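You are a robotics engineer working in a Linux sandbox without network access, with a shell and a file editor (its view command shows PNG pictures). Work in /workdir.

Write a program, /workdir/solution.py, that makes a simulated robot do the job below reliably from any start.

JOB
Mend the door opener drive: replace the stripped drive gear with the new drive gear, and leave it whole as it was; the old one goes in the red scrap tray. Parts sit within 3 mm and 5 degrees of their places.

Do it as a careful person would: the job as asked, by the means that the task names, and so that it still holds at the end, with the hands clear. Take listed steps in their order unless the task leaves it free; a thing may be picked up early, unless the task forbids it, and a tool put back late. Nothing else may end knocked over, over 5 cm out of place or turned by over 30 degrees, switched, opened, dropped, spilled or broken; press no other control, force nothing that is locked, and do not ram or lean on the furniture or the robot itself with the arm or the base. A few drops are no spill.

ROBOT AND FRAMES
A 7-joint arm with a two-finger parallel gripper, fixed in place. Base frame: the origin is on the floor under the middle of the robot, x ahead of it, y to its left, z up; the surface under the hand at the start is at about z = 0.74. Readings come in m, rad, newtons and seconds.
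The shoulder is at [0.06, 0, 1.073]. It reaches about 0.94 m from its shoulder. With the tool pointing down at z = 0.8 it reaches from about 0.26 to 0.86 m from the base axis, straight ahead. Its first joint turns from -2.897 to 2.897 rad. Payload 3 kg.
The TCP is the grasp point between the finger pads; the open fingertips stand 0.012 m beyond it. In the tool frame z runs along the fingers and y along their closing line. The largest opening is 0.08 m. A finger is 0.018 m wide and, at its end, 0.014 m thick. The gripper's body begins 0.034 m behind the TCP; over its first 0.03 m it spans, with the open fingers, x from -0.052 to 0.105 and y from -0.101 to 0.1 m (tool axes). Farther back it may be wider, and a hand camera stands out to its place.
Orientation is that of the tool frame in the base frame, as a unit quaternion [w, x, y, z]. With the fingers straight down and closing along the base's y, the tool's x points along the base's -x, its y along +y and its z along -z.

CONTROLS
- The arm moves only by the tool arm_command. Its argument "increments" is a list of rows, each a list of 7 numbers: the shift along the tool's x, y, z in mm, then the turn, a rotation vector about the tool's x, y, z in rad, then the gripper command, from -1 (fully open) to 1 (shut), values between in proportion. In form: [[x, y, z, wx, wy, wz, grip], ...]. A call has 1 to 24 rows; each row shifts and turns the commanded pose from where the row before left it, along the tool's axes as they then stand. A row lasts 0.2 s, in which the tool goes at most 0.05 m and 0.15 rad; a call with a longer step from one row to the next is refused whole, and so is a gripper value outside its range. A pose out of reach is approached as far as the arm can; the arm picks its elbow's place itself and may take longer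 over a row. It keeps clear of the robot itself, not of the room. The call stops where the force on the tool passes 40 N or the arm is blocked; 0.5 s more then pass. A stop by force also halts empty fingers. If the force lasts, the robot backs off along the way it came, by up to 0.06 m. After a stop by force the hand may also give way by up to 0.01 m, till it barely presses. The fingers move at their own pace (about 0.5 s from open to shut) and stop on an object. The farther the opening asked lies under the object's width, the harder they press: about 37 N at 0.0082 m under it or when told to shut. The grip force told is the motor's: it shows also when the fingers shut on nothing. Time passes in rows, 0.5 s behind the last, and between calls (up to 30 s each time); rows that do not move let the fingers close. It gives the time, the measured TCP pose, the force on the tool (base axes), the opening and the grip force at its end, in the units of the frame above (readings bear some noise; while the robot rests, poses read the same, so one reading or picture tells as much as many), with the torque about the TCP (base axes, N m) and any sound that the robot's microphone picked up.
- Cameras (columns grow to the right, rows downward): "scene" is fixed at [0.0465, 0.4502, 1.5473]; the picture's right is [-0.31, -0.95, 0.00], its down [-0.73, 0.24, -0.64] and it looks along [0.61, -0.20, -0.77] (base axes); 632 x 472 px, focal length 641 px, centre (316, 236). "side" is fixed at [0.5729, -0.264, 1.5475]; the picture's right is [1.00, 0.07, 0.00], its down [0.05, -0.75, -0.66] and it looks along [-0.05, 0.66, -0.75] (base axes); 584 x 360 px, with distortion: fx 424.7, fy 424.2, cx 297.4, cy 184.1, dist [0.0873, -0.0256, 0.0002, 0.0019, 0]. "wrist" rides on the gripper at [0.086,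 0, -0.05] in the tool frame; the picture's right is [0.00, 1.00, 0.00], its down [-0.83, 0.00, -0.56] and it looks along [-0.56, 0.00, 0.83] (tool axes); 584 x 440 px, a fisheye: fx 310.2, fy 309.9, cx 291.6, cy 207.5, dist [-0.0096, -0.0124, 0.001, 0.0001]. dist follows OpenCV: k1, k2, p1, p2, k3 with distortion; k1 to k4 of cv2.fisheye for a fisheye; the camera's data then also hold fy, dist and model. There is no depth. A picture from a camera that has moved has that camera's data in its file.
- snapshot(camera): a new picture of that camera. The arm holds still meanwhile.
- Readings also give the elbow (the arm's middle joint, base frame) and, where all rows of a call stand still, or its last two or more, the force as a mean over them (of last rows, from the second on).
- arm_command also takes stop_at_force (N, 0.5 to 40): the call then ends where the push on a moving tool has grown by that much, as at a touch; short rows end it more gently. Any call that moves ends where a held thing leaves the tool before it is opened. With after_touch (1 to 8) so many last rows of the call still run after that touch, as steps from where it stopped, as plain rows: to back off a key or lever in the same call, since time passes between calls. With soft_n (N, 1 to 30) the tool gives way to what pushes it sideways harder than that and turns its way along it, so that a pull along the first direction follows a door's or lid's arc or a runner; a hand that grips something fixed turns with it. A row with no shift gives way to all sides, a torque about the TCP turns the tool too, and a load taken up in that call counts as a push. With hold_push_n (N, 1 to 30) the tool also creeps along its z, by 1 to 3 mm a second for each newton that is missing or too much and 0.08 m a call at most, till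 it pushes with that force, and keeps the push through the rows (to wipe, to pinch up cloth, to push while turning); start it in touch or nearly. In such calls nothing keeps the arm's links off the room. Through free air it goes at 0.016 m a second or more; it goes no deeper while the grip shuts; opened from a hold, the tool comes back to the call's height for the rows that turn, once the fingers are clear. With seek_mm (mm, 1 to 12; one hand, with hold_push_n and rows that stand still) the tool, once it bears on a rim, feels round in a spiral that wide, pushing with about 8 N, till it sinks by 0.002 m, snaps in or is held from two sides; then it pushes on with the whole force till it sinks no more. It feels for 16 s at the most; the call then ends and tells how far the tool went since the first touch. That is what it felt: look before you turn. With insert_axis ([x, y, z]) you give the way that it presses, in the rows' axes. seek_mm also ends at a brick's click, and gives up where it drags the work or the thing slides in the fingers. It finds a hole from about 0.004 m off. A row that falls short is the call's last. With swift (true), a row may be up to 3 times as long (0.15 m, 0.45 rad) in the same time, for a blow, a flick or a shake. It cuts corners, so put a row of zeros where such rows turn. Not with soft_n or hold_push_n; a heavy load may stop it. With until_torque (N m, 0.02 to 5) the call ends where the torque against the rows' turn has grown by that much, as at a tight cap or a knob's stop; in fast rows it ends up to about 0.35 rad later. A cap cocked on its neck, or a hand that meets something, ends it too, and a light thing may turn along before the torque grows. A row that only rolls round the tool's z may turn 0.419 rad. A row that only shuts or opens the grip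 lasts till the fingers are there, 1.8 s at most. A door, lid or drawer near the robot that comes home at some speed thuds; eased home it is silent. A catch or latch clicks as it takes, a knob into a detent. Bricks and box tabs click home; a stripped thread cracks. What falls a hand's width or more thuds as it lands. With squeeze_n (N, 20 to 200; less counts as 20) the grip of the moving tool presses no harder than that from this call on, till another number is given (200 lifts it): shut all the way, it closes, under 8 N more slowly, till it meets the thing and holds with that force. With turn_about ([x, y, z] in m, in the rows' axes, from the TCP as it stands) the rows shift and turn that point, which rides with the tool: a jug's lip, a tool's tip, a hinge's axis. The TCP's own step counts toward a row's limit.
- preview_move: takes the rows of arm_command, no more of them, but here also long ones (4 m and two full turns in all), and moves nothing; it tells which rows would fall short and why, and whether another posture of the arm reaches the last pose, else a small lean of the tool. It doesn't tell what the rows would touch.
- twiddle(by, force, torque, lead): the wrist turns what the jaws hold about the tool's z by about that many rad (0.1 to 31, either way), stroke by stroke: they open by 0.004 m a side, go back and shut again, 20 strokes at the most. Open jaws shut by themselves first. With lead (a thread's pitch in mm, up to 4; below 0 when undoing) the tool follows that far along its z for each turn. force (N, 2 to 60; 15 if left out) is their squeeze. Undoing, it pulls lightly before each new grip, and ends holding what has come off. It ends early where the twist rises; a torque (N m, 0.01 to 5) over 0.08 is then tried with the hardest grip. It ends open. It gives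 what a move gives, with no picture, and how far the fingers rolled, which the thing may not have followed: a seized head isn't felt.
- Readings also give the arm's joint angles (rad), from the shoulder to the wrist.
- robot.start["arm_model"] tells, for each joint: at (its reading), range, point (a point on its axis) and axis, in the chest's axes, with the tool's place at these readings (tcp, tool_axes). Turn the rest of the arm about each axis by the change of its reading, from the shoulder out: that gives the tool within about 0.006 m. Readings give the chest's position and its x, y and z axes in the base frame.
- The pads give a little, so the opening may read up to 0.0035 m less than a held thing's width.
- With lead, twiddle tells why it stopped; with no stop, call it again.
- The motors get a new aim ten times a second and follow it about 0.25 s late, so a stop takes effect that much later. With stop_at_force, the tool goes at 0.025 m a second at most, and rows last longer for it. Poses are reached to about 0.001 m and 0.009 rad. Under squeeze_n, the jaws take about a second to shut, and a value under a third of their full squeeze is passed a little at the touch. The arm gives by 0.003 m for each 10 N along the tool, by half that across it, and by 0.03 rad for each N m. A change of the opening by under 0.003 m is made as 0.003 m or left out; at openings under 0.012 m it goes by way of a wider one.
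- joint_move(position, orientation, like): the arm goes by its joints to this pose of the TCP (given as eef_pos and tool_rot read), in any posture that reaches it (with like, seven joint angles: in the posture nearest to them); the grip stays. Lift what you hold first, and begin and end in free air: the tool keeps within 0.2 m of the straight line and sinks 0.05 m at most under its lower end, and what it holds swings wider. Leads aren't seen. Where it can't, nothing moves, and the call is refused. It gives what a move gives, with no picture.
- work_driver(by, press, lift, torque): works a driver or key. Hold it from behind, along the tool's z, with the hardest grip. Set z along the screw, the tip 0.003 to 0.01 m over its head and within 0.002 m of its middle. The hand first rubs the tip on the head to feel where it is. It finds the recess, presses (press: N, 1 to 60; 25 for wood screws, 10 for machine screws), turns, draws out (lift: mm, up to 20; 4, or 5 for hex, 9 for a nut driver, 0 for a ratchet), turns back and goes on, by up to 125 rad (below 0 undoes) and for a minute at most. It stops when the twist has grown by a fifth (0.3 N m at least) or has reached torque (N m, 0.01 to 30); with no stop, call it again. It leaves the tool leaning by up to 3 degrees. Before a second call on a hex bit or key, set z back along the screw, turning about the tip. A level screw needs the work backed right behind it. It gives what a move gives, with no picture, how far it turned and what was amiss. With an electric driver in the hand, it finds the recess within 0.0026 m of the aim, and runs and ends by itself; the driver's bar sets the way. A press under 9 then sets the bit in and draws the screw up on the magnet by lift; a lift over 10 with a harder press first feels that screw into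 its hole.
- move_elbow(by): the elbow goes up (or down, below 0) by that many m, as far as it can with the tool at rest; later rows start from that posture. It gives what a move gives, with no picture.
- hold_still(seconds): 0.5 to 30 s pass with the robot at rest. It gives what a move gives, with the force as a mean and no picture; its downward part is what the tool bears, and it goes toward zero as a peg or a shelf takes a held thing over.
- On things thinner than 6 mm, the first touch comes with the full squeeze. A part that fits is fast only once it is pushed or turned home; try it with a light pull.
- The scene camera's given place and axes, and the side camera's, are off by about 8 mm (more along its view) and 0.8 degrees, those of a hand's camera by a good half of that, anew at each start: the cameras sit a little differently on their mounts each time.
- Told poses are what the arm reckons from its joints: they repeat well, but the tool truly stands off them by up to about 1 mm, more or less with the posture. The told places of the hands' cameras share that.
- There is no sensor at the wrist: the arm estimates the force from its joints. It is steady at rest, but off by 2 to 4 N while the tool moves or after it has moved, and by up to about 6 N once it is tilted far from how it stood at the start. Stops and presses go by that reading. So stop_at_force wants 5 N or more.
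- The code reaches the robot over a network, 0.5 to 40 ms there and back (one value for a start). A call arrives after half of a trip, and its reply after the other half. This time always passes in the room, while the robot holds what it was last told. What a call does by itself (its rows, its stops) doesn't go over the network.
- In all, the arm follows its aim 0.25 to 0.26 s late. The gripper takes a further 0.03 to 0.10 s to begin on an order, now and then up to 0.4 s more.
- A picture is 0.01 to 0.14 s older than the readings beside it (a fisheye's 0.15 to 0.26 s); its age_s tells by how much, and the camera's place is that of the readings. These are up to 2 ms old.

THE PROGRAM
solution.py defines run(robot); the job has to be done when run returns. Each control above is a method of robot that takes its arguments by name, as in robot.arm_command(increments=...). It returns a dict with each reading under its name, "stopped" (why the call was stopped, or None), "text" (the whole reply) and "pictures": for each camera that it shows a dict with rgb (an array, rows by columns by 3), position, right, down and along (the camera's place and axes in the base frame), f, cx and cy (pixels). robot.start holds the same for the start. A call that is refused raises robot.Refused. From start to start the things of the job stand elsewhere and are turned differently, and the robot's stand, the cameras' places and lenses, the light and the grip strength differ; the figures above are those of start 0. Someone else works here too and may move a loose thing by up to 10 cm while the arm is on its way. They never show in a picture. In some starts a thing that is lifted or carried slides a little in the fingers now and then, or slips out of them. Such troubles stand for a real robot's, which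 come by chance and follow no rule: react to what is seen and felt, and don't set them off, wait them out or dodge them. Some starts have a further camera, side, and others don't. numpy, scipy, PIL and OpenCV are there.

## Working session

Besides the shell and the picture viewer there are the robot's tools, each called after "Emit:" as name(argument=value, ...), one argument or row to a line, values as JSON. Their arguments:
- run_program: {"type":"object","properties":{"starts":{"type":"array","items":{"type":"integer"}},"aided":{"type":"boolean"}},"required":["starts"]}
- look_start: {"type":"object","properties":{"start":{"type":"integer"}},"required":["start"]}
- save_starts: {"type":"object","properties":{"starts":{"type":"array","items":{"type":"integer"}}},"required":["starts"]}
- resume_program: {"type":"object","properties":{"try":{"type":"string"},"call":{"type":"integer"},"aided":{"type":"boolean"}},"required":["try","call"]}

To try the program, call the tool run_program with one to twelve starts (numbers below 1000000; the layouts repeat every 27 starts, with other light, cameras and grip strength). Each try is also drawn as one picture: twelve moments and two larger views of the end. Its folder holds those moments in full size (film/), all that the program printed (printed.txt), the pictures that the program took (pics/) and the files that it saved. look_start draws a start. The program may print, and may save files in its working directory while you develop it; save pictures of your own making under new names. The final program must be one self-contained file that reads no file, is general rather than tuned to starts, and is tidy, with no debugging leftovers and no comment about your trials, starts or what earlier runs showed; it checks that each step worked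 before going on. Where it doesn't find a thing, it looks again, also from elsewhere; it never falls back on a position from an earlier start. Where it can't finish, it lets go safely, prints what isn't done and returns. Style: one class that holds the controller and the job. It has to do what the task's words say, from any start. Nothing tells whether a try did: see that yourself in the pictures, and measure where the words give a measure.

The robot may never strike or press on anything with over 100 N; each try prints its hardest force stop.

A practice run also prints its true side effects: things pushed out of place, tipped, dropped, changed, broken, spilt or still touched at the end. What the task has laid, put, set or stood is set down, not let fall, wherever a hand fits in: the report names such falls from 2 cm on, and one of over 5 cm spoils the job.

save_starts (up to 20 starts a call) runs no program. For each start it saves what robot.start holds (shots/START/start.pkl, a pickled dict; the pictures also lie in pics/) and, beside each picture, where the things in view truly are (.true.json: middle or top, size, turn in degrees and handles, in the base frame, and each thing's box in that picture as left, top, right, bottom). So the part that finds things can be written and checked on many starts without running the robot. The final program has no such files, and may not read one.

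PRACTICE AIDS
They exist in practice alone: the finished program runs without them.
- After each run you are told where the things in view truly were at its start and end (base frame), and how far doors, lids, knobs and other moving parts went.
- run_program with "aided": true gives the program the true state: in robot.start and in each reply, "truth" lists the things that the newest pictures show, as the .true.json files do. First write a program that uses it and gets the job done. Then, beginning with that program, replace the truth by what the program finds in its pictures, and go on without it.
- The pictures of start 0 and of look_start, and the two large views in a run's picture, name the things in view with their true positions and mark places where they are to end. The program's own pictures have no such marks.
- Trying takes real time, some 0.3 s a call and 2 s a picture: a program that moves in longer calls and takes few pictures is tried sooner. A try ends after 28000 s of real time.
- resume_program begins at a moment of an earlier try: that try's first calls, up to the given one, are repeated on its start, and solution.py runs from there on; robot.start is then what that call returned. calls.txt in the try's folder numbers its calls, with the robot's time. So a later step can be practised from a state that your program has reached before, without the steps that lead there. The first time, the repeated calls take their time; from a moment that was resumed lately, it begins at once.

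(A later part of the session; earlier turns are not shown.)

View /workdir/v/a.png

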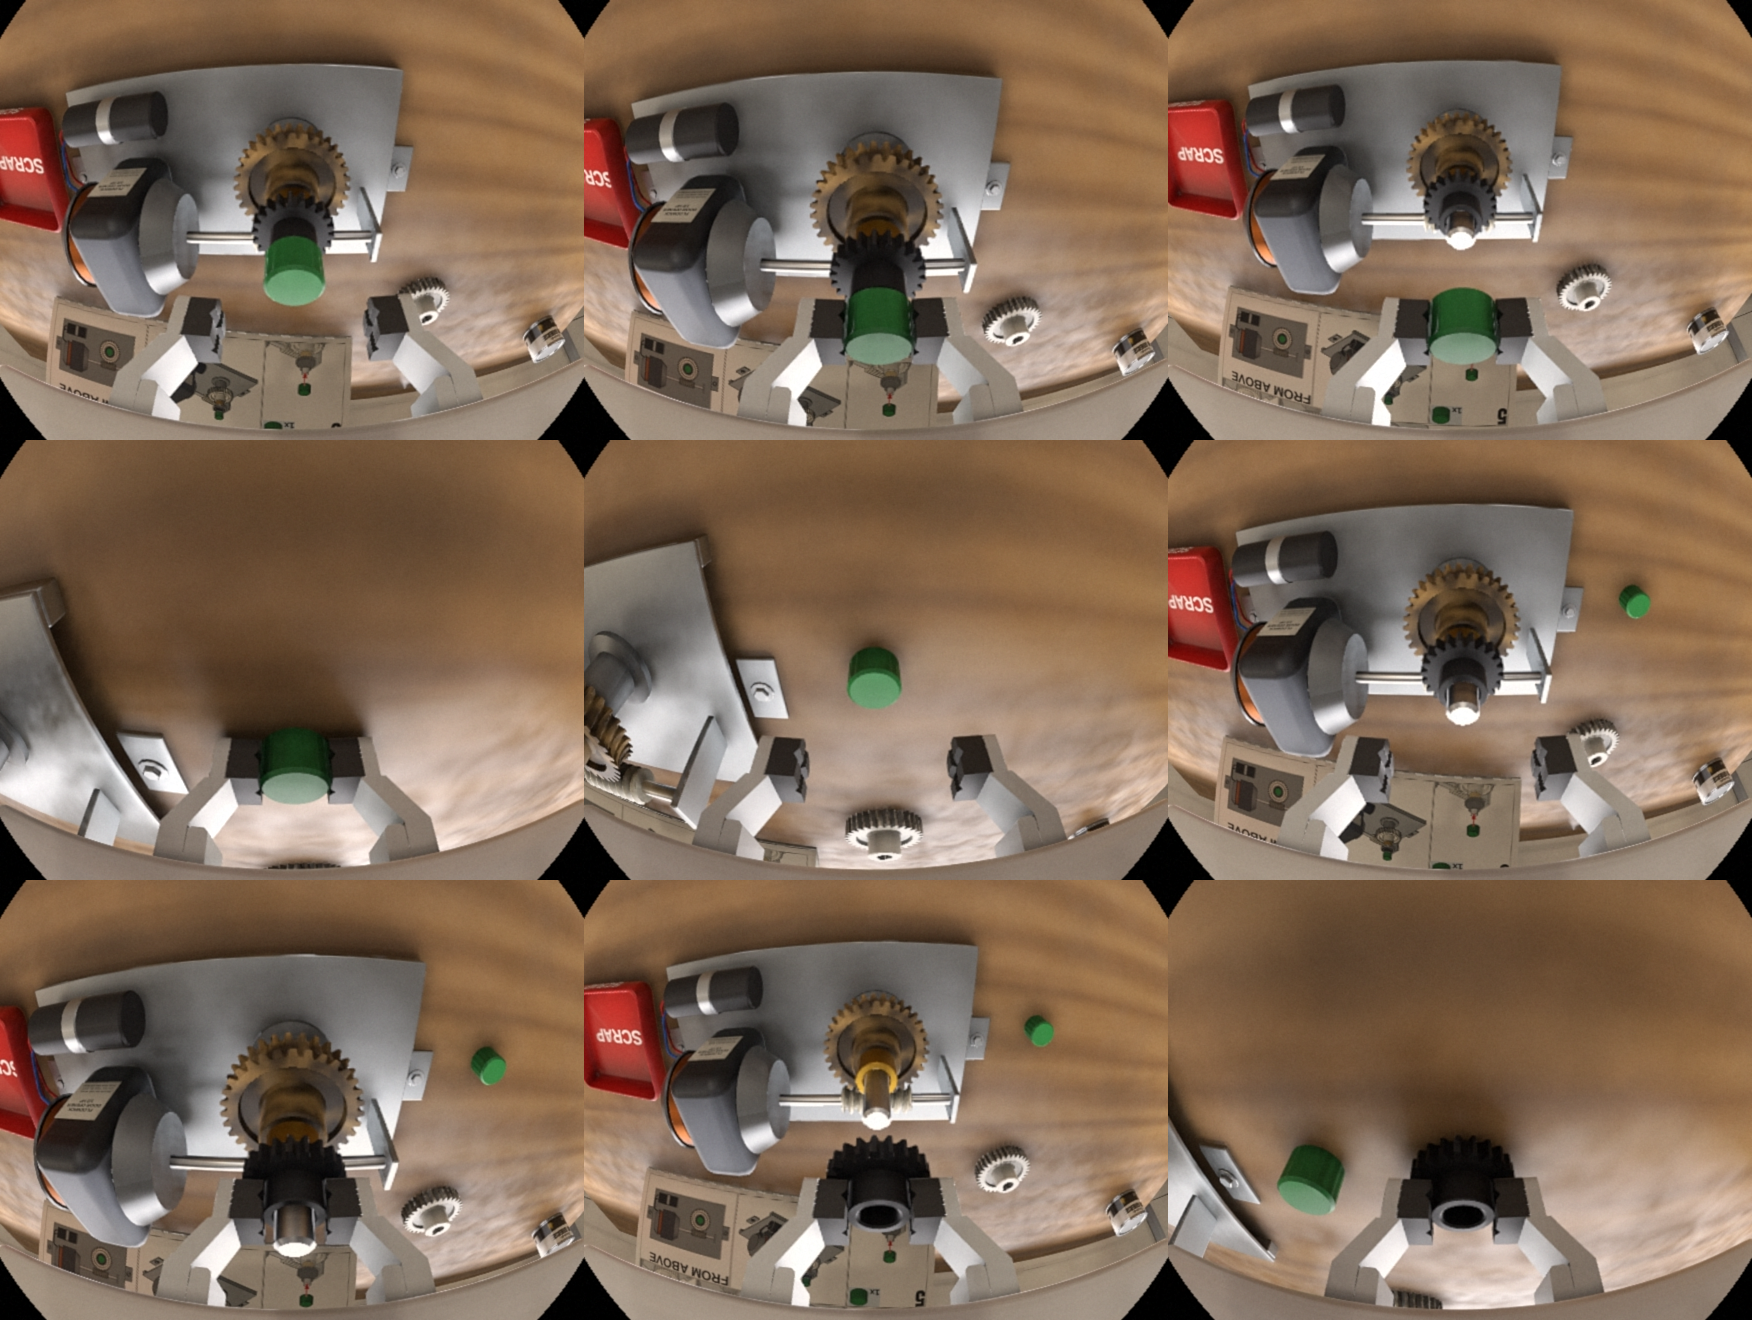

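View /workdir/v/b.png

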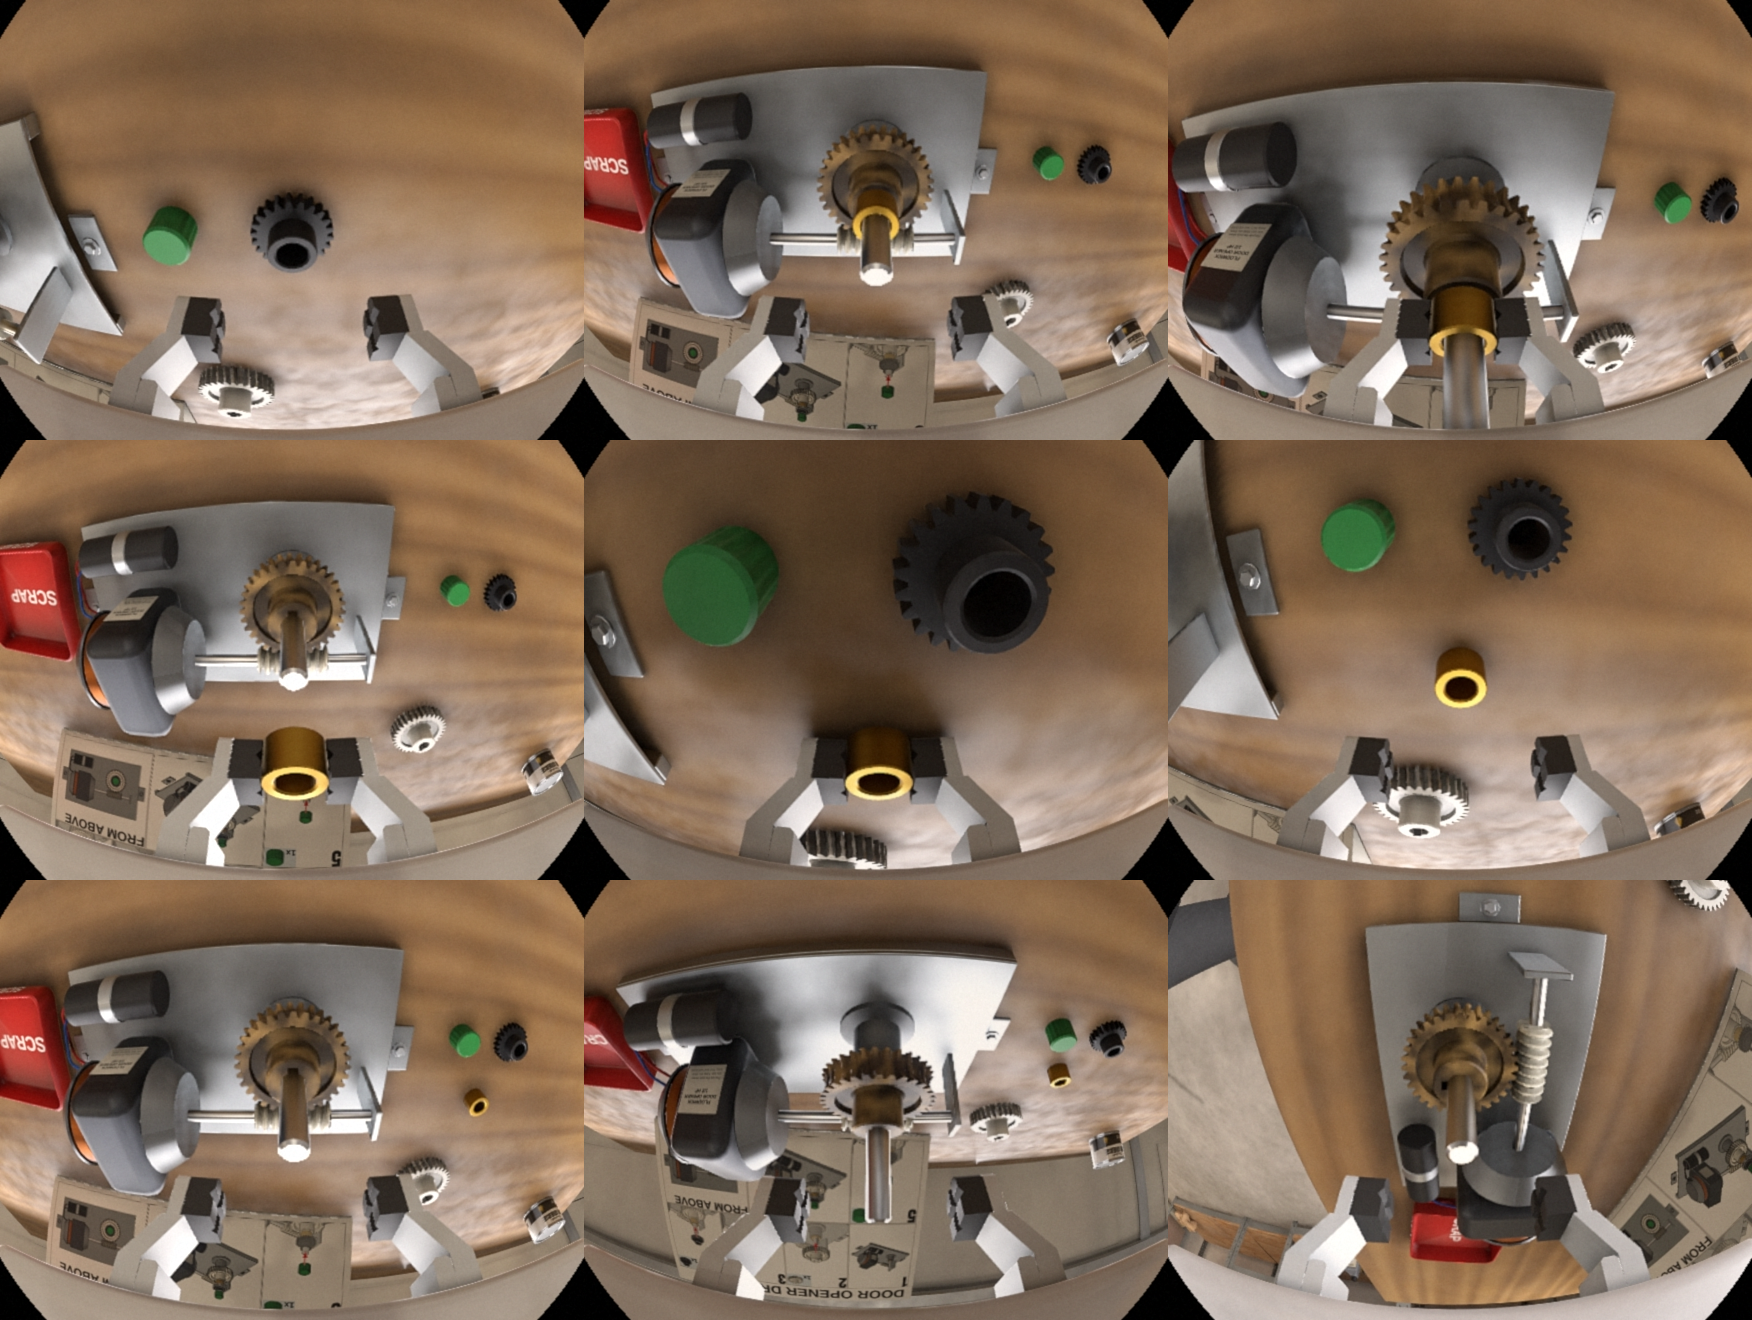

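```bash
cd /workdir; cat runs/004_start0/calls.txt | tail -12; python3 - <<'E'
import cv2,numpy as np
ims=[]
for f,(x0,y0,x1,y1) in [('shots/0/pics/000_side.png',(130,0,330,200)),('shots/2/pics/000_scene.png',(20,0,220,200)),('shots/21/pics/000_scene.png',(100,0,300,200)),('shots/18/pics/000_scene.png',(80,0,280,200)),('shots/25/pics/000_scene.png',(0,0,200,200)),('shots/3/pics/000_scene.png',(100,0,300,200))]:
    ims.append(cv2.resize(cv2.imread(f)[y0:y1,x0:x1],None,fx=3,fy=3,interpolation=cv2.INTER_CUBIC))
cv2.imwrite('v/a.png',np.vstack([np.hstack(ims[:3]),np.hstack(ims[3:])]))
E
python3 - <<'E'
import pickle
for s in range(40):
    d=pickle.load(open(f'/workdir/shots/{s}/start.pkl','rb')); w=d['pictures']['wrist']; c=d['pictures']['scene']
    print(s,d['chest position'],d['arm_model']['point'][0],d['tool_rot'],w['rgb'].shape,w['f'],w['cx'],w['cy'],w['model'],w['dist'],c['position'],c['f'],c.get('model'))
E
```

```text
68 66.0 s arm_command
69 66.9 s arm_command
70 66.9 s snapshot
71 68.4 s arm_command
72 70.3 s arm_command
73 70.3 s snapshot
74 71.8 s arm_command
75 71.8 s snapshot
76 73.4 s arm_command
77 76.7 s arm_command
78 76.7 s snapshot
79 80.0 s arm_command
0 [0.0, 0.0, 1.073] [0.06, 0.0, 0.0] [0.0, 0.0, 1.0, 0.0] (440, 584, 3) 310.2 291.6 207.5 fisheye [-0.0096 -0.0124  0.001   0.0001] [0.0465 0.4502 1.5473] 640.6 None
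1 [-0.0002, 0.0002, 1.0728] [0.06, 0.0, 0.0] [0.0, 0.0, 1.0, 0.0] (440, 584, 3) 310.2 291.6 207.5 fisheye [-0.0096 -0.0124  0.001   0.0001] [-0.0599  0.6071  1.5743] 572.3 None
2 [0.0002, -0.0001, 1.073] [0.06, 0.0, 0.0] [0.0, 0.0, 1.0, 0.0] (440, 584, 3) 310.2 291.6 207.5 fisheye [-0.0096 -0.0124  0.001   0.0001] [ 0.7228 -0.1224  1.6574] 450.7 None
3 [0.0002, 0.0002, 1.0728] [0.06, 0.0, 0.0] [0.0, 0.0, 1.0, 0.0] (440, 584, 3) 310.2 291.6 207.5 fisheye [-0.0096 -0.0124  0.001   0.0001] [ 0.9417 -0.5458  1.6494] 648.4 None
4 [0.0001, 0.0, 1.0728] [0.06, 0.0, 0.0] [-0.001, 0.001, 1.0, -0.001] (440, 584, 3) 310.2 291.6 207.5 fisheye [-0.0096 -0.0124  0.001   0.0001] [-0.035   0.5323  1.4666] 648.4 None
5 [-0.0001, -0.0001, 1.0729] [0.06, 0.0, 0.0] [0.0, 0.0, 1.0, 0.0] (440, 584, 3) 310.2 291.6 207.5 fisheye [-0.0096 -0.0124  0.001   0.0001] [ 0.6653 -0.3098  1.5116] 533.5 None
6 [-0.0001, 0.0, 1.0728] [0.06, 0.0, 0.0] [-0.001, 0.0, 1.0, 0.0] (440, 584, 3) 310.2 291.6 207.5 fisheye [-0.0096 -0.0124  0.001   0.0001] [ 0.5264 -0.3471  1.4566] 638.7 None
7 [0.0001, 0.0001, 1.0732] [0.06, 0.0, 0.0] [0.0, 0.001, 1.0, -0.001] (440, 584, 3) 310.2 291.6 207.5 fisheye [-0.0096 -0.0124  0.001   0.0001] [-0.399   0.8386  1.5029] 648.4 None
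8 [0.0, 0.0002, 1.0732] [0.06, 0.0, 0.0] [0.0, 0.0, 1.0, -0.001] (440, 584, 3) 310.2 291.6 207.5 fisheye [-0.0096 -0.0124  0.001   0.0001] [ 0.7005 -0.3062  1.5593] 544.7 None
9 [0.0, -0.0, 1.073] [0.06, 0.0, 0.0] [0.0, 0.001, 1.0, 0.0] (440, 584, 3) 310.2 291.6 207.5 fisheye [-0.0096 -0.0124  0.001   0.0001] [-0.1314  0.3324  1.4906] 583.4 None
10 [0.0002, 0.0001, 1.073] [0.06, 0.0, 0.0] [0.0, 0.0, 1.0, 0.0] (440, 584, 3) 310.2 291.6 207.5 fisheye [-0.0096 -0.0124  0.001   0.0001] [-0.4281  0.2973  1.5583] 648.4 None
11 [-0.0001, -0.0002, 1.0731] [0.06, 0.0, 0.0] [0.0, 0.0, 1.0, 0.0] (440, 584, 3) 310.2 291.6 207.5 fisheye [-0.0096 -0.0124  0.001   0.0001] [-0.0993  0.3981  1.3485] 603.2 None
12 [-0.0, -0.0001, 1.073] [0.06, 0.0, 0.0] [0.0, 0.0, 1.0, 0.0] (440, 584, 3) 310.2 291.6 207.5 fisheye [-0.0096 -0.0124  0.001   0.0001] [ 0.6445 -0.0914  1.6021] 497.3 None
13 [0.0002, -0.0001, 1.0729] [0.06, 0.0, 0.0] [0.0, 0.0, 1.0, 0.0] (440, 584, 3) 310.2 291.6 207.5 fisheye [-0.0096 -0.0124  0.001   0.0001] [ 0.5449 -0.4181  1.3788] 573.8 None
14 [0.0001, -0.0, 1.0731] [0.06, 0.0, 0.0] [0.0, -0.001, 1.0, 0.0] (440, 584, 3) 310.2 291.6 207.5 fisheye [-0.0096 -0.0124  0.001   0.0001] [ 1.0068 -0.0977  1.5216] 522.2 None
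15 [0.0001, -0.0002, 1.0728] [0.06, 0.0, 0.0] [0.001, -0.001, 1.0, 0.0] (440, 584, 3) 310.2 291.6 207.5 fisheye [-0.0096 -0.0124  0.001   0.0001] [ 0.7958 -0.2346  1.4549] 564.7 None
16 [0.0, 0.0001, 1.073] [0.06, 0.0, 0.0] [0.0, 0.001, 1.0, 0.001] (440, 584, 3) 310.2 291.6 207.5 fisheye [-0.0096 -0.0124  0.001   0.0001] [ 0.5765 -0.1064  1.6309] 556.2 None
17 [-0.0, -0.0, 1.073] [0.06, 0.0, 0.0] [0.0, 0.0, 1.0, 0.0] (440, 584, 3) 310.2 291.6 207.5 fisheye [-0.0096 -0.0124  0.001   0.0001] [ 0.6437 -0.3438  1.3783] 566.5 None
18 [0.0001, -0.0001, 1.073] [0.06, 0.0, 0.0] [0.0, 0.0, 1.0, -0.001] (440, 584, 3) 310.2 291.6 207.5 fisheye [-0.0096 -0.0124  0.001   0.0001] [-0.1448 -0.4584  1.3848] 567.0 None
19 [-0.0001, 0.0001, 1.073] [0.06, 0.0, 0.0] [0.0, 0.0, 1.0, 0.0] (440, 584, 3) 310.2 291.6 207.5 fisheye [-0.0096 -0.0124  0.001   0.0001] [ 0.6583 -0.361   1.4013] 536.5 None
20 [-0.0002, 0.0, 1.0731] [0.06, 0.0, 0.0] [0.0, 0.0, 1.0, 0.0] (440, 584, 3) 310.2 291.6 207.5 fisheye [-0.0096 -0.0124  0.001   0.0001] [ 0.8585 -0.5655  1.7107] 648.4 None
21 [-0.0, 0.0002, 1.0731] [0.06, 0.0, 0.0] [0.0, 0.0, 1.0, 0.0] (440, 584, 3) 310.2 291.6 207.5 fisheye [-0.0096 -0.0124  0.001   0.0001] [ 0.825  -0.4775  1.7553] 648.4 None
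22 [-0.0, -0.0, 1.0732] [0.06, 0.0, 0.0] [-0.001, 0.0, 1.0, 0.0] (440, 584, 3) 310.2 291.6 207.5 fisheye [-0.0096 -0.0124  0.001   0.0001] [ 0.9236 -0.161   1.8924] 648.4 None
23 [-0.0002, 0.0, 1.073] [0.06, 0.0, 0.0] [0.0, 0.0, 1.0, 0.0] (440, 584, 3) 310.2 291.6 207.5 fisheye [-0.0096 -0.0124  0.001   0.0001] [ 0.8019 -0.1947  1.5294] 585.2 None
24 [-0.0, -0.0001, 1.073] [0.06, 0.0, 0.0] [0.001, 0.001, 1.0, 0.001] (440, 584, 3) 310.2 291.6 207.5 fisheye [-0.0096 -0.0124  0.001   0.0001] [ 0.6594 -0.3427  1.5303] 602.8 None
25 [0.0001, -0.0, 1.073] [0.06, 0.0, 0.0] [0.0, 0.0, 1.0, 0.0] (440, 584, 3) 310.2 291.6 207.5 fisheye [-0.0096 -0.0124  0.001   0.0001] [ 0.3875 -0.3314  1.4888] 648.4 None
26 [0.0001, -0.0002, 1.073] [0.06, 0.0, 0.0] [0.0, 0.0, 1.0, 0.0] (440, 584, 3) 310.2 291.6 207.5 fisheye [-0.0096 -0.0124  0.001   0.0001] [ 0.9787 -0.2327  1.4094] 494.7 None
27 [-0.0, 0.0002, 1.0731] [0.06, 0.0, 0.0] [0.0, -0.001, 1.0, 0.0] (440, 584, 3) 310.2 291.6 207.5 fisheye [-0.0096 -0.0124  0.001   0.0001] [-0.2593  0.3133  1.832 ] 648.4 None
28 [0.0001, -0.0001, 1.0731] [0.06, 0.0, 0.0] [0.0, 0.0, 1.0, 0.0] (440, 584, 3) 310.2 291.6 207.5 fisheye [-0.0096 -0.0124  0.001   0.0001] [ 0.9269 -0.207   1.401 ] 499.3 None
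29 [-0.0, -0.0001, 1.0731] [0.06, 0.0, 0.0] [0.0, 0.0, 1.0, 0.0] (440, 584, 3) 310.2 291.6 207.5 fisheye [-0.0096 -0.0124  0.001   0.0001] [ 0.852  -0.2446  1.4958] 518.9 None
30 [0.0, 0.0001, 1.0728] [0.06, 0.0, 0.0] [0.0, 0.0, 1.0, 0.0] (440, 584, 3) 310.2 291.6 207.5 fisheye [-0.0096 -0.0124  0.001   0.0001] [ 0.7166 -0.3408  1.5176] 589.2 None
31 [0.0, 0.0, 1.0728] [0.06, 0.0, 0.0] [0.0, 0.0, 1.0, 0.0] (440, 584, 3) 310.2 291.6 207.5 fisheye [-0.0096 -0.0124  0.001   0.0001] [ 0.776  -0.2753  1.4196] 542.2 None
32 [0.0002, -0.0, 1.073] [0.06, 0.0, 0.0] [0.0, 0.0, 1.0, 0.0] (440, 584, 3) 310.2 291.6 207.5 fisheye [-0.0096 -0.0124  0.001   0.0001] [ 0.6295 -0.4252  1.379 ] 508.6 None
33 [0.0, 0.0001, 1.0731] [0.06, 0.0, 0.0] [0.0, 0.001, 1.0, -0.001] (440, 584, 3) 310.2 291.6 207.5 fisheye [-0.0096 -0.0124  0.001   0.0001] [ 0.6241 -0.3706  1.4645] 625.7 None
34 [-0.0001, -0.0001, 1.073] [0.06, 0.0, 0.0] [0.001, 0.0, 1.0, 0.0] (440, 584, 3) 310.2 291.6 207.5 fisheye [-0.0096 -0.0124  0.001   0.0001] [ 0.6775 -0.1775  1.6019] 593.7 None
35 [-0.0001, -0.0, 1.073] [0.06, 0.0, 0.0] [0.0, 0.0, 1.0, 0.0] (440, 584, 3) 310.2 291.6 207.5 fisheye [-0.0096 -0.0124  0.001   0.0001] [ 0.8772 -0.3913  1.3656] 535.1 None
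36 [0.0001, -0.0001, 1.073] [0.06, 0.0, 0.0] [0.0, -0.001, 1.0, 0.0] (440, 584, 3) 310.2 291.6 207.5 fisheye [-0.0096 -0.0124  0.001   0.0001] [-0.0019  0.4117  1.6035] 579.7 None
37 [-0.0002, 0.0002, 1.0728] [0.06, 0.0, 0.0] [0.0, 0.0, 1.0, 0.0] (440, 584, 3) 310.2 291.6 207.5 fisheye [-0.0096 -0.0124  0.001   0.0001] [ 1.0384 -0.3959  1.7711] 648.4 None
38 [0.0001, -0.0001, 1.073] [0.06, 0.0, 0.0] [0.0, 0.0, 1.0, 0.0] (440, 584, 3) 310.2 291.6 207.5 fisheye [-0.0096 -0.0124  0.001   0.0001] [ 0.8371 -0.3597  1.352 ] 533.2 None
39 [0.0, 0.0002, 1.0729] [0.06, 0.0, 0.0] [0.0, 0.0, 1.0, 0.0] (440, 584, 3) 310.2 291.6 207.5 fisheye [-0.0096 -0.0124  0.001   0.0001] [ 0.9097 -0.4473  1.681 ] 648.4 None
```

View /workdir/v/a.png

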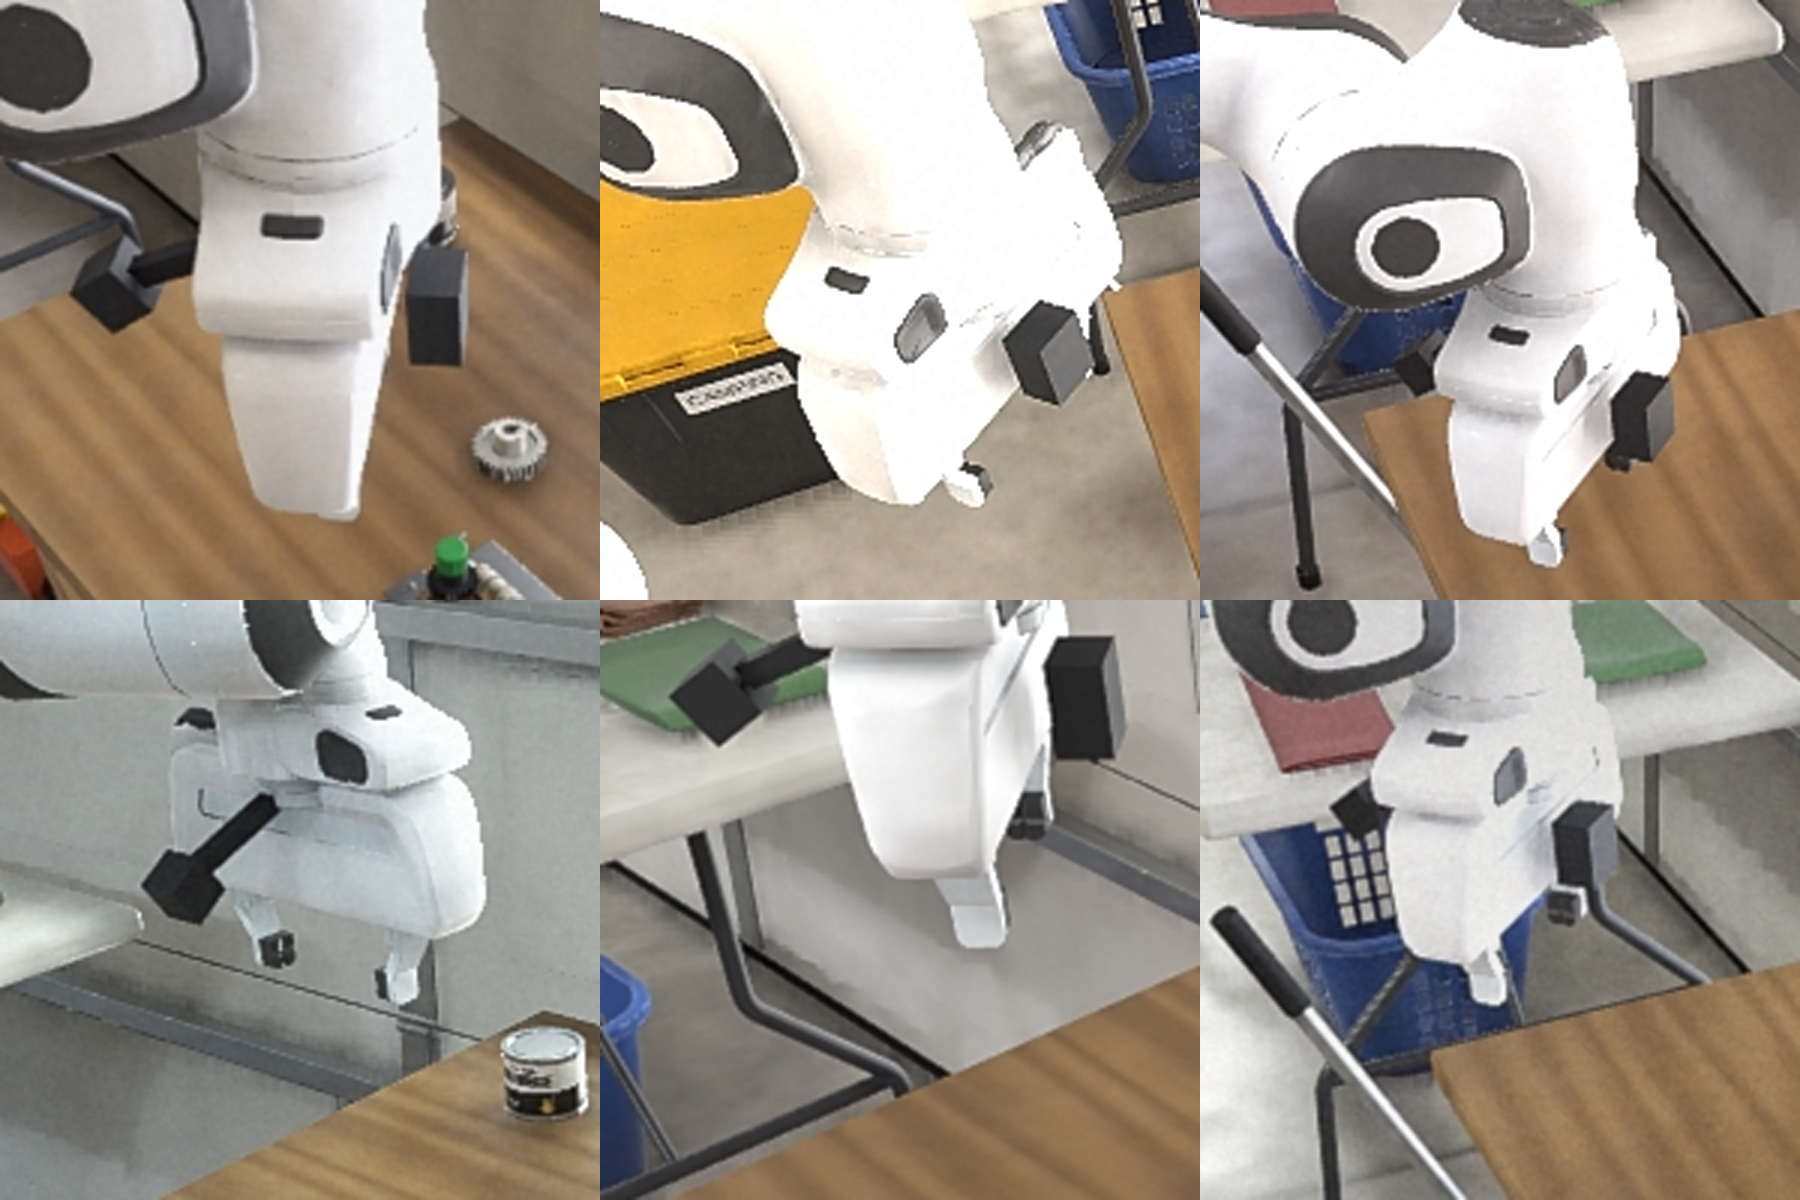

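```bash
cd /workdir; cat > lib.py <<'E'
import numpy as np, cv2, pickle
from scipy.spatial.transform import Rotation as Rot
def q2R(q): return Rot.from_quat([q[1],q[2],q[3],q[0]]).as_matrix()
def R2q(R):
    q=Rot.from_matrix(R).as_quat(); return [q[3],q[0],q[1],q[2]]
def down(yaw,pitch=0.):
    "yaw deg: heading of -x tool; pitch>0: fingers point forward along heading"
    return Rot.from_euler('z',yaw,degrees=True).as_matrix()@Rot.from_euler('y',-pitch,degrees=True).as_matrix()@np.diag([-1.,1,-1])
def hd(a): return np.array([np.cos(np.radians(a)),np.sin(np.radians(a)),0])
class Arm:
    def __init__(s,robot):
        s.r=robot; s.last=robot.start; s.g=-1.0; s.n=0
        if robot.start['grip_force']>5: s.g=1.0
        else: s.g=float(np.clip(1-robot.start['opening']/0.04,-1,1))
        s.cp=s.p; s.cR=s.R
    @property
    def p(s): return np.array(s.last['eef_pos'])
    @property
    def R(s): return q2R(s.last['tool_rot'])
    def rows(s,p,R,step=0.03,turn=0.12):
        p0=s.cp; R0=s.cR
        rv=Rot.from_matrix(R0.T@R).as_rotvec(); d=np.array(p)-p0
        n=int(max(1,np.ceil(np.linalg.norm(d)/step),np.ceil(np.linalg.norm(rv)/turn)))
        out=[]
        for i in range(n):
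            Ri=R0@Rot.from_rotvec(rv*i/n).as_matrix()
            out.append([*(Ri.T@d/n*1000),*(rv/n),s.g])
        return [[float(x) for x in r] for r in out]
    def cmd(s,rows,**k):
        s.last=s.r.arm_command(increments=rows,**k)
        if s.last['stopped']: s.cp=s.p; s.cR=s.R
        else:
            for r in rows:
                s.cp=s.cp+s.cR@np.array(r[:3])/1000; s.cR=s.cR@Rot.from_rotvec(r[3:6]).as_matrix()
        return s.last
    def say(s,tag=''):
        l=s.last
        print(tag,'t',l['clock'],'p',l['eef_pos'],'F',l['force'],'T',l['torque'],'o',l['opening'],'gf',l['grip_force'],'stop',l['stopped'],'q',l['joint angles'])
    def go(s,p,R=None,step=0.03,turn=0.12,**k):
        R=s.cR if R is None else R
        rows=s.rows(p,R,step,turn)
        for i in range(0,len(rows),24):
            s.cmd(rows[i:i+24],**k)
            if s.last['stopped']: break
        print('  go',np.round(p,4),'err mm',np.round((s.p-p)*1000,2),'deg',np.round(np.degrees(Rot.from_matrix(s.R@R.T).as_rotvec()),2),s.last['stopped'],'F',s.last['force'],'o',s.last['opening'],'q',s.last['joint angles'],s.last.get('sound',''))
        return s.last
    def grip(s,w,**k):
        s.g=float(np.clip(1-w/0.04,-1,1)); s.cmd([[0,0,0,0,0,0,s.g]],**k); s.say('grip'); return s.last
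    def snap(s,cam='wrist'):
        r=s.r.snapshot(camera=cam); s.truth=r.get('truth'); return r['pictures'][cam]
    def show(s,*names):
        for t in s.truth or []:
            if any(n in t['name'] for n in names): print('     ',t['name'],t.get('centre'),t.get('yaw'),t.get('tilt'))
def truth(rep):
    t=rep['truth']
    if isinstance(t,dict): t=t.get('things',t)
    return {x['name']:x for x in t}
E
cat > solution.py <<'E'
import sys,os
sys.path.insert(0,'/workdir')
from lib import *
def run(robot):
    a=Arm(robot)
    S=np.array([0.495,0.325,0]); G=np.array([0.52,0.56,0]); T=np.array([0.688,0.13,0])
    psi=35
    a.go(S+[0,0,0.95],down(45)); a.go(S+[0,0,0.95],down(130)); a.go(S+[0,0,0.95],down(psi+180)); a.snap()
    R=down(psi+180,-40)
    B=S-0.004*hd(psi)
    a.go(B+[0,0,0.92],R); a.snap(); a.grip(0.04)
    a.go(B+[0,0,0.88],R); a.snap()
    a.go(B+[0,0,0.8225],R,step=0.005,stop_at_force=8); a.snap(); a.snap('scene'); a.snap('side')
    a.grip(0,squeeze_n=60); a.snap()
    for k in range(1,8):
        a.go(B+[0,0,0.8225+0.003*k],R)
    a.snap(); a.show('stripped')
    a.go(B+[0,0,0.93],R,step=0.005); a.snap(); a.show('stripped')
    R2=down(11+180,-40)
    a.go(T+[0,0,0.93],R2)
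    a.go(T+[0,0,0.79],R2);a.snap()
    a.go(T+[0,0,0.77],R2,step=0.002,stop_at_force=6);a.snap();a.snap('side')
    a.grip(0.04)
    a.go(T+[0,0,0.93],R2);a.snap(); a.show('stripped')
    a.go(B+[0,0,0.93],R); a.go(B+[0,0,0.88],R); a.snap()
    a.go(B+[0,0,0.85],R); a.snap()
    a.go(B+[0,0,0.93],R)
    a.go(S+[0,0,0.93],down(130)); a.go(S+[0,0,0.89],down(130)); a.snap()
    a.go(S+[0,0,0.89],down(45)); a.snap()
    a.go(S+[-0.04,-0.04,0.85],down(45,30)); a.snap()
    a.go(S+[0,0,0.92],down(45))
    a.go(S+[0,0,0.89],down(-45)); a.snap()
    a.go(S+[0,0,0.92],down(45))
E
```

```text
(no output)
```

Emit:
resume_program(
  try="004_start0",
  call=79,
  aided=true,
)

```text
start 0: the program ran to its end; ended at 127 s after 51 calls; force stops 6, the hardest at 50 N; side effects: none; picture: runs/005_start0/film.png
truly, at the start (base frame, m): new drive gear middle [0.52, 0.56, 0.756], turned 30.0 degrees; shaft collar middle [0.495, 0.325, 0.831], turned -45.0 degrees; limit gear middle [0.495, 0.325, 0.849], turned -45.0 degrees; retainer cap middle [0.495, 0.325, 0.869], turned -45.0 degrees; stripped drive gear middle [0.495, 0.325, 0.806], turned -135.0 degrees; red scrap tray top [0.688, 0.13, 0.744], turned -54.0 degrees
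truly, at the end (base frame, m): new drive gear middle [0.52, 0.56, 0.756], turned 30.0 degrees; shaft collar middle [0.421, 0.5, 0.748], turned -45.0 degrees; limit gear middle [0.361, 0.47, 0.75], turned -45.0 degrees; retainer cap middle [0.4, 0.43, 0.748], turned -45.0 degrees; stripped drive gear middle [0.495, 0.325, 0.806], turned -135.0 degrees; red scrap tray top [0.688, 0.13, 0.744], turned -54.0 degrees; scrap tray middle [0.688, 0.13, 0.754], turned -54.0 degrees; leaflet middle [0.827, 0.455, 0.873], turned -52.0 degrees
changed by as much as was asked; the commanded pose now lies on the row's line, as far along as the tool got F [-1.1, -0.9, 1.3] o 0.0123 q [0.785, 0.433, -0.14, 2.569, -0.023, -0.515, -3.04] 
grip t 104.9 p [0.4917, 0.3231, 0.8478] F [-0.5, -1.7, 0.9] T [0.07, 0.27, -0.03] o 0.0403 gf 0.0 stop None q [0.785, 0.433, -0.14, 2.569, -0.023, -0.515, -3.04]
  go [0.688 0.13  0.93 ] err mm [-183.9  180.9  -78.6] deg [-1.11  2.45 22.31] stopped in row 3: the force on the tool passed its limit at 47 N (the readings are from after the stop); the commanded pose is now the measured one F [-1.1, 2.0, -0.2] o 0.0463 q [0.754, 0.421, -0.148, 2.562, -0.056, -0.49, -3.028] 
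      stripped drive gear [0.495, 0.325, 0.806] -135.0 0
  go [0.4917 0.3227 0.93  ] err mm [ 0.48 -1.31 -0.5 ] deg [0.06 0.03 0.2 ] None F [0.2, -0.2, 0.2] o 0.0405 q [0.824, 0.182, -0.188, 2.637, -0.035, -0.372, -3.07] 
  go [0.4917 0.3227 0.88  ] err mm [ 0.68 -1.31 -0.5 ] deg [0.06 0.03 0.2 ] None F [-0.4, -0.4, 0.0] o 0.0405 q [0.799, 0.347, -0.171, 2.606, -0.063, -0.508, -3.03] 
  go [0.4917 0.3227 0.85  ] err mm [ 0.28 -0.81 -0.1 ] deg [0.06 0.03 0.2 ] None F [-0.8, -0.7, 0.7] o 0.0405 q [0.744, 0.445, -0.103, 2.578, -0.026, -0.578, -3.065] 
  go [0.4917 0.3227 0.93  ] err mm [ 0.38 -1.61 -0.1 ] deg [-0.01  0.12  0.31] None F [0.3, -0.4, 0.4] o 0.0405 q [0.785, 0.178, -0.145, 2.639, -0.009, -0.37, -3.094] 
  go [0.495 0.325 0.93 ] err mm [ 0.8 -1.4 -0.1] deg [ 0.1  -0.05  0.1 ] None F [0.0, -0.2, 0.8] o 0.0405 q [1.878, 0.6, -1.292, 2.187, 0.752, 0.922, -2.143] 
  go [0.495 0.325 0.89 ] err mm [ 1.2 -1.3 -0.9] deg [ 0.1  -0.05  0.1 ] None F [0.0, -0.4, 0.8] o 0.0405 q [1.789, 0.651, -1.173, 2.19, 0.833, 0.859, -2.189] 
  go [0.495 0.325 0.89 ] err mm [ 0.  -0.7 -0.4] deg [ 0.26 -0.02 -0.08] None F [0.2, 0.1, 1.1] o 0.0405 q [1.892, 0.876, -1.323, 2.166, 1.058, 1.03, -0.822] 
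  go [0.455 0.285 0.85 ] err mm [ 0.4 -1.2 -0.5] deg [ 0.06 -0.13  0.42] None F [-1.0, -0.1, 0.6] o 0.0405 q [2.012, 0.717, -1.22, 2.503, 2.0, 0.574, -1.62] 
  go [0.495 0.325 0.92 ] err mm [ 0.5 -0.9  0.2] deg [0.08 0.41 0.03] None F [0.1, -0.1, 0.3] o 0.0405 q [1.92, 0.796, -1.368, 2.164, 0.953, 1.042, -0.773] 
  go [0.495 0.325 0.89 ] err mm [ 0.7 -0.6 -0.2] deg [-0.21  0.09  0.08] None F [-0.4, -1.6, 1.5] o 0.0405 q [1.929, 1.035, -1.4, 2.149, 1.176, 1.159, 0.696] 
  go [0.495 0.325 0.92 ] err mm [ 0.4 -0.6 -0.5] deg [0.02 0.26 0.18] None F [-0.4, -0.2, 0.5] o 0.0405 q [1.916, 0.787, -1.361, 2.164, 0.942, 1.033, -0.77]
```

```bash
cd /workdir; cat runs/005_start0/printed.txt | head -32| cut -c1-330; ls runs/005_start0/pics | grep png | tail -22
```

```text
  go [0.495 0.325 0.95 ] err mm [-0.2 -0.5  0.2] deg [ 0.06  0.15 -0.08] None F [-0.9, 0.3, -0.2] o 0.0498 q [0.403, 0.15, 0.239, 2.22, -0.047, 0.778, -0.11] 
  go [0.495 0.325 0.95 ] err mm [-0.3  0.   0.3] deg [-0.05 -0.1   0.31] None F [0.0, 0.2, 0.9] o 0.0498 q [0.286, 0.154, 0.36, 2.222, -0.08, 0.778, -1.574] 
  go [0.495 0.325 0.95 ] err mm [-0.1  0.1  0.3] deg [-0.32  0.26  0.38] None F [-0.2, -1.4, -0.6] o 0.0498 q [0.157, 0.168, 0.49, 2.215, -0.112, 0.789, -3.037] 
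  go [0.4917 0.3227 0.92  ] err mm [-0.22  0.59  0.6 ] deg [-0.08  0.03 -0.11] None F [0.3, -1.7, 1.0] o 0.0498 q [1.517, 0.391, -1.045, 2.555, -0.763, -0.471, -2.293] 
grip t 90.5 p [0.4916, 0.3225, 0.9207] F [0.2, -2.1, 1.1] T [0.01, 0.23, -0.18] o 0.0398 gf 0.1 stop None q [1.518, 0.389, -1.047, 2.557, -0.761, -0.469, -2.297]
  go [0.4917 0.3227 0.88  ] err mm [ 0.78 -0.51  0.1 ] deg [-0.22  0.1  -0.14] None F [1.1, 0.0, 0.3] o 0.0398 q [1.379, 0.499, -0.867, 2.553, -0.59, -0.567, -2.407] 
  go [0.4917 0.3227 0.8225] err mm [ 0.28 -0.11 25.  ] deg [-0.22  0.1  -0.14] None F [-0.6, -1.9, 0.7] o 0.0398 q [0.763, 0.452, -0.113, 2.573, -0.007, -0.576, -3.067] 
grip t 94.6 p [0.4917, 0.3231, 0.8475] F [-2.2, 0.1, 0.6] T [0.1, -0.14, -0.21] o 0.0123 gf 36.7 stop None q [0.764, 0.452, -0.115, 2.573, -0.007, -0.574, -3.065]
  go [0.4917 0.3227 0.8255] err mm [-2.0e-02  3.9e-01  2.2e+01] deg [-0.18  0.11 -0.24] None F [-3.3, 0.2, -3.9] o 0.0123 q [0.764, 0.452, -0.115, 2.573, -0.005, -0.574, -3.063] 
  go [0.4917 0.3227 0.8285] err mm [-0.02  0.39 19.1 ] deg [-0.36  0.32 -0.29] None F [-2.7, 0.9, -9.9] o 0.0123 q [0.766, 0.45, -0.115, 2.574, -0.005, -0.571, -3.063] 
  go [0.4917 0.3227 0.8315] err mm [-0.02  0.39 16.1 ] deg [-0.39  0.42 -0.28] None F [-1.3, 1.8, -18.0] o 0.0123 q [0.766, 0.447, -0.117, 2.574, -0.005, -0.564, -3.063] 
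  go [0.4917 0.3227 0.8345] err mm [-0.02  0.39 13.1 ] deg [-0.57  0.63 -0.32] None F [0.8, 2.9, -22.6] o 0.0123 q [0.766, 0.445, -0.117, 2.574, -0.005, -0.557, -3.063] 
  go [0.4917 0.3227 0.8375] err mm [-0.02  0.39 10.2 ] deg [-0.65  0.88 -0.33] None F [1.1, 3.7, -28.5] o 0.0123 q [0.768, 0.442, -0.117, 2.574, -0.007, -0.55, -3.061] 
  go [0.4917 0.3227 0.8405] err mm [-0.02  0.39  7.2 ] deg [-0.83  1.09 -0.38] None F [2.5, 4.4, -34.1] o 0.0123 q [0.766, 0.44, -0.117, 2.574, -0.009, -0.545, -3.061] 
  go [0.4917 0.3227 0.8435] err mm [-0.02  0.39  4.2 ] deg [-0.9   1.18 -0.26] stopped in row 1: the force on the tool passed its limit at 45 N (the readings are from after the stop); the commanded pose is now the measured one F [1.0, 2.5, -3.0] o 0.0123 q [0.77, 0.44, -0.12, 2.573, -0.012, -0.539, -3.058] 
      stripped drive gear [0.495, 0.325, 0.806] -135.0 0
  go [0.4917 0.3227 0.93  ] err mm [-2.00e-02  3.90e-01 -8.22e+01] deg [-1.29  1.85 -0.47] stopped in row 5: the force on the tool passed its limit at 50 N (the readings are from after the stop); the commanded pose is now the measured one F [2.4, 3.2, -3.8] o 0.0123 q [0.777, 0.433, -0.129, 2.571, -0.014, -0.518, -3.051] 
      stripped drive gear [0.495, 0.325, 0.806] -135.0 0
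  go [0.688 0.13  0.93 ] err mm [-196.3  193.1  -82.1] deg [-0.89  2.1  23.53] stopped in row 3: the force on the tool passed its limit at 49 N (the readings are from after the stop); the commanded pose is now the measured one F [-0.8, 1.8, 0.7] o 0.0123 q [0.782, 0.433, -0.134, 2.569, -0.017, -0.515, -3.046] 
  go [0.688 0.13  0.79 ] err mm [-196.3  193.1   57.9] deg [-0.89  2.1  23.53] stopped in row 2: the force on the tool passed its limit at 50 N (the readings are from after the stop); the commanded pose is now the measured one F [-4.6, -0.7, 1.6] o 0.0123 q [0.784, 0.433, -0.138, 2.569, -0.023, -0.515, -3.04] 
  go [0.688 0.13  0.77 ] err mm [-196.3  193.1   77.9] deg [-0.89  2.1  23.53] stopped in row 2: the force on the tool changed by as much as was asked; the commanded pose now lies on the row's line, as far along as the tool got F [-1.1, -0.9, 1.3] o 0.0123 q [0.785, 0.433, -0.14, 2.569, -0.023, -0.515, -3.04] 
grip t 104.9 p [0.4917, 0.3231, 0.8478] F [-0.5, -1.7, 0.9] T [0.07, 0.27, -0.03] o 0.0403 gf 0.0 stop None q [0.785, 0.433, -0.14, 2.569, -0.023, -0.515, -3.04]
  go [0.688 0.13  0.93 ] err mm [-183.9  180.9  -78.6] deg [-1.11  2.45 22.31] stopped in row 3: the force on the tool passed its limit at 47 N (the readings are from after the stop); the commanded pose is now the measured one F [-1.1, 2.0, -0.2] o 0.0463 q [0.754, 0.421, -0.148, 2.562, -0.056, -0.49, -3.028] 
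      stripped drive gear [0.495, 0.325, 0.806] -135.0 0
  go [0.4917 0.3227 0.93  ] err mm [ 0.48 -1.31 -0.5 ] deg [0.06 0.03 0.2 ] None F [0.2, -0.2, 0.2] o 0.0405 q [0.824, 0.182, -0.188, 2.637, -0.035, -0.372, -3.07] 
  go [0.4917 0.3227 0.88  ] err mm [ 0.68 -1.31 -0.5 ] deg [0.06 0.03 0.2 ] None F [-0.4, -0.4, 0.0] o 0.0405 q [0.799, 0.347, -0.171, 2.606, -0.063, -0.508, -3.03] 
  go [0.4917 0.3227 0.85  ] err mm [ 0.28 -0.81 -0.1 ] deg [0.06 0.03 0.2 ] None F [-0.8, -0.7, 0.7] o 0.0405 q [0.744, 0.445, -0.103, 2.578, -0.026, -0.578, -3.065] 
  go [0.4917 0.3227 0.93  ] err mm [ 0.38 -1.61 -0.1 ] deg [-0.01  0.12  0.31] None F [0.3, -0.4, 0.4] o 0.0405 q [0.785, 0.178, -0.145, 2.639, -0.009, -0.37, -3.094] 
  go [0.495 0.325 0.93 ] err mm [ 0.8 -1.4 -0.1] deg [ 0.1  -0.05  0.1 ] None F [0.0, -0.2, 0.8] o 0.0405 q [1.878, 0.6, -1.292, 2.187, 0.752, 0.922, -2.143] 
  go [0.495 0.325 0.89 ] err mm [ 1.2 -1.3 -0.9] deg [ 0.1  -0.05  0.1 ] None F [0.0, -0.4, 0.8] o 0.0405 q [1.789, 0.651, -1.173, 2.19, 0.833, 0.859, -2.189] 
  go [0.495 0.325 0.89 ] err mm [ 0.  -0.7 -0.4] deg [ 0.26 -0.02 -0.08] None F [0.2, 0.1, 1.1] o 0.0405 q [1.892, 0.876, -1.323, 2.166, 1.058, 1.03, -0.822] 
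  go [0.455 0.285 0.85 ] err mm [ 0.4 -1.2 -0.5] deg [ 0.06 -0.13  0.42] None F [-1.0, -0.1, 0.6] o 0.0405 q [2.012, 0.717, -1.22, 2.503, 2.0, 0.574, -1.62] 
099_wrist.png
101_wrist.png
104_wrist.png
107_wrist.png
108_scene.png
109_side.png
111_wrist.png
120_wrist.png
122_wrist.png
125_wrist.png
127_wrist.png
128_side.png
132_wrist.png
135_wrist.png
137_wrist.png
142_wrist.png
144_wrist.png
146_wrist.png
150_wrist.png
```

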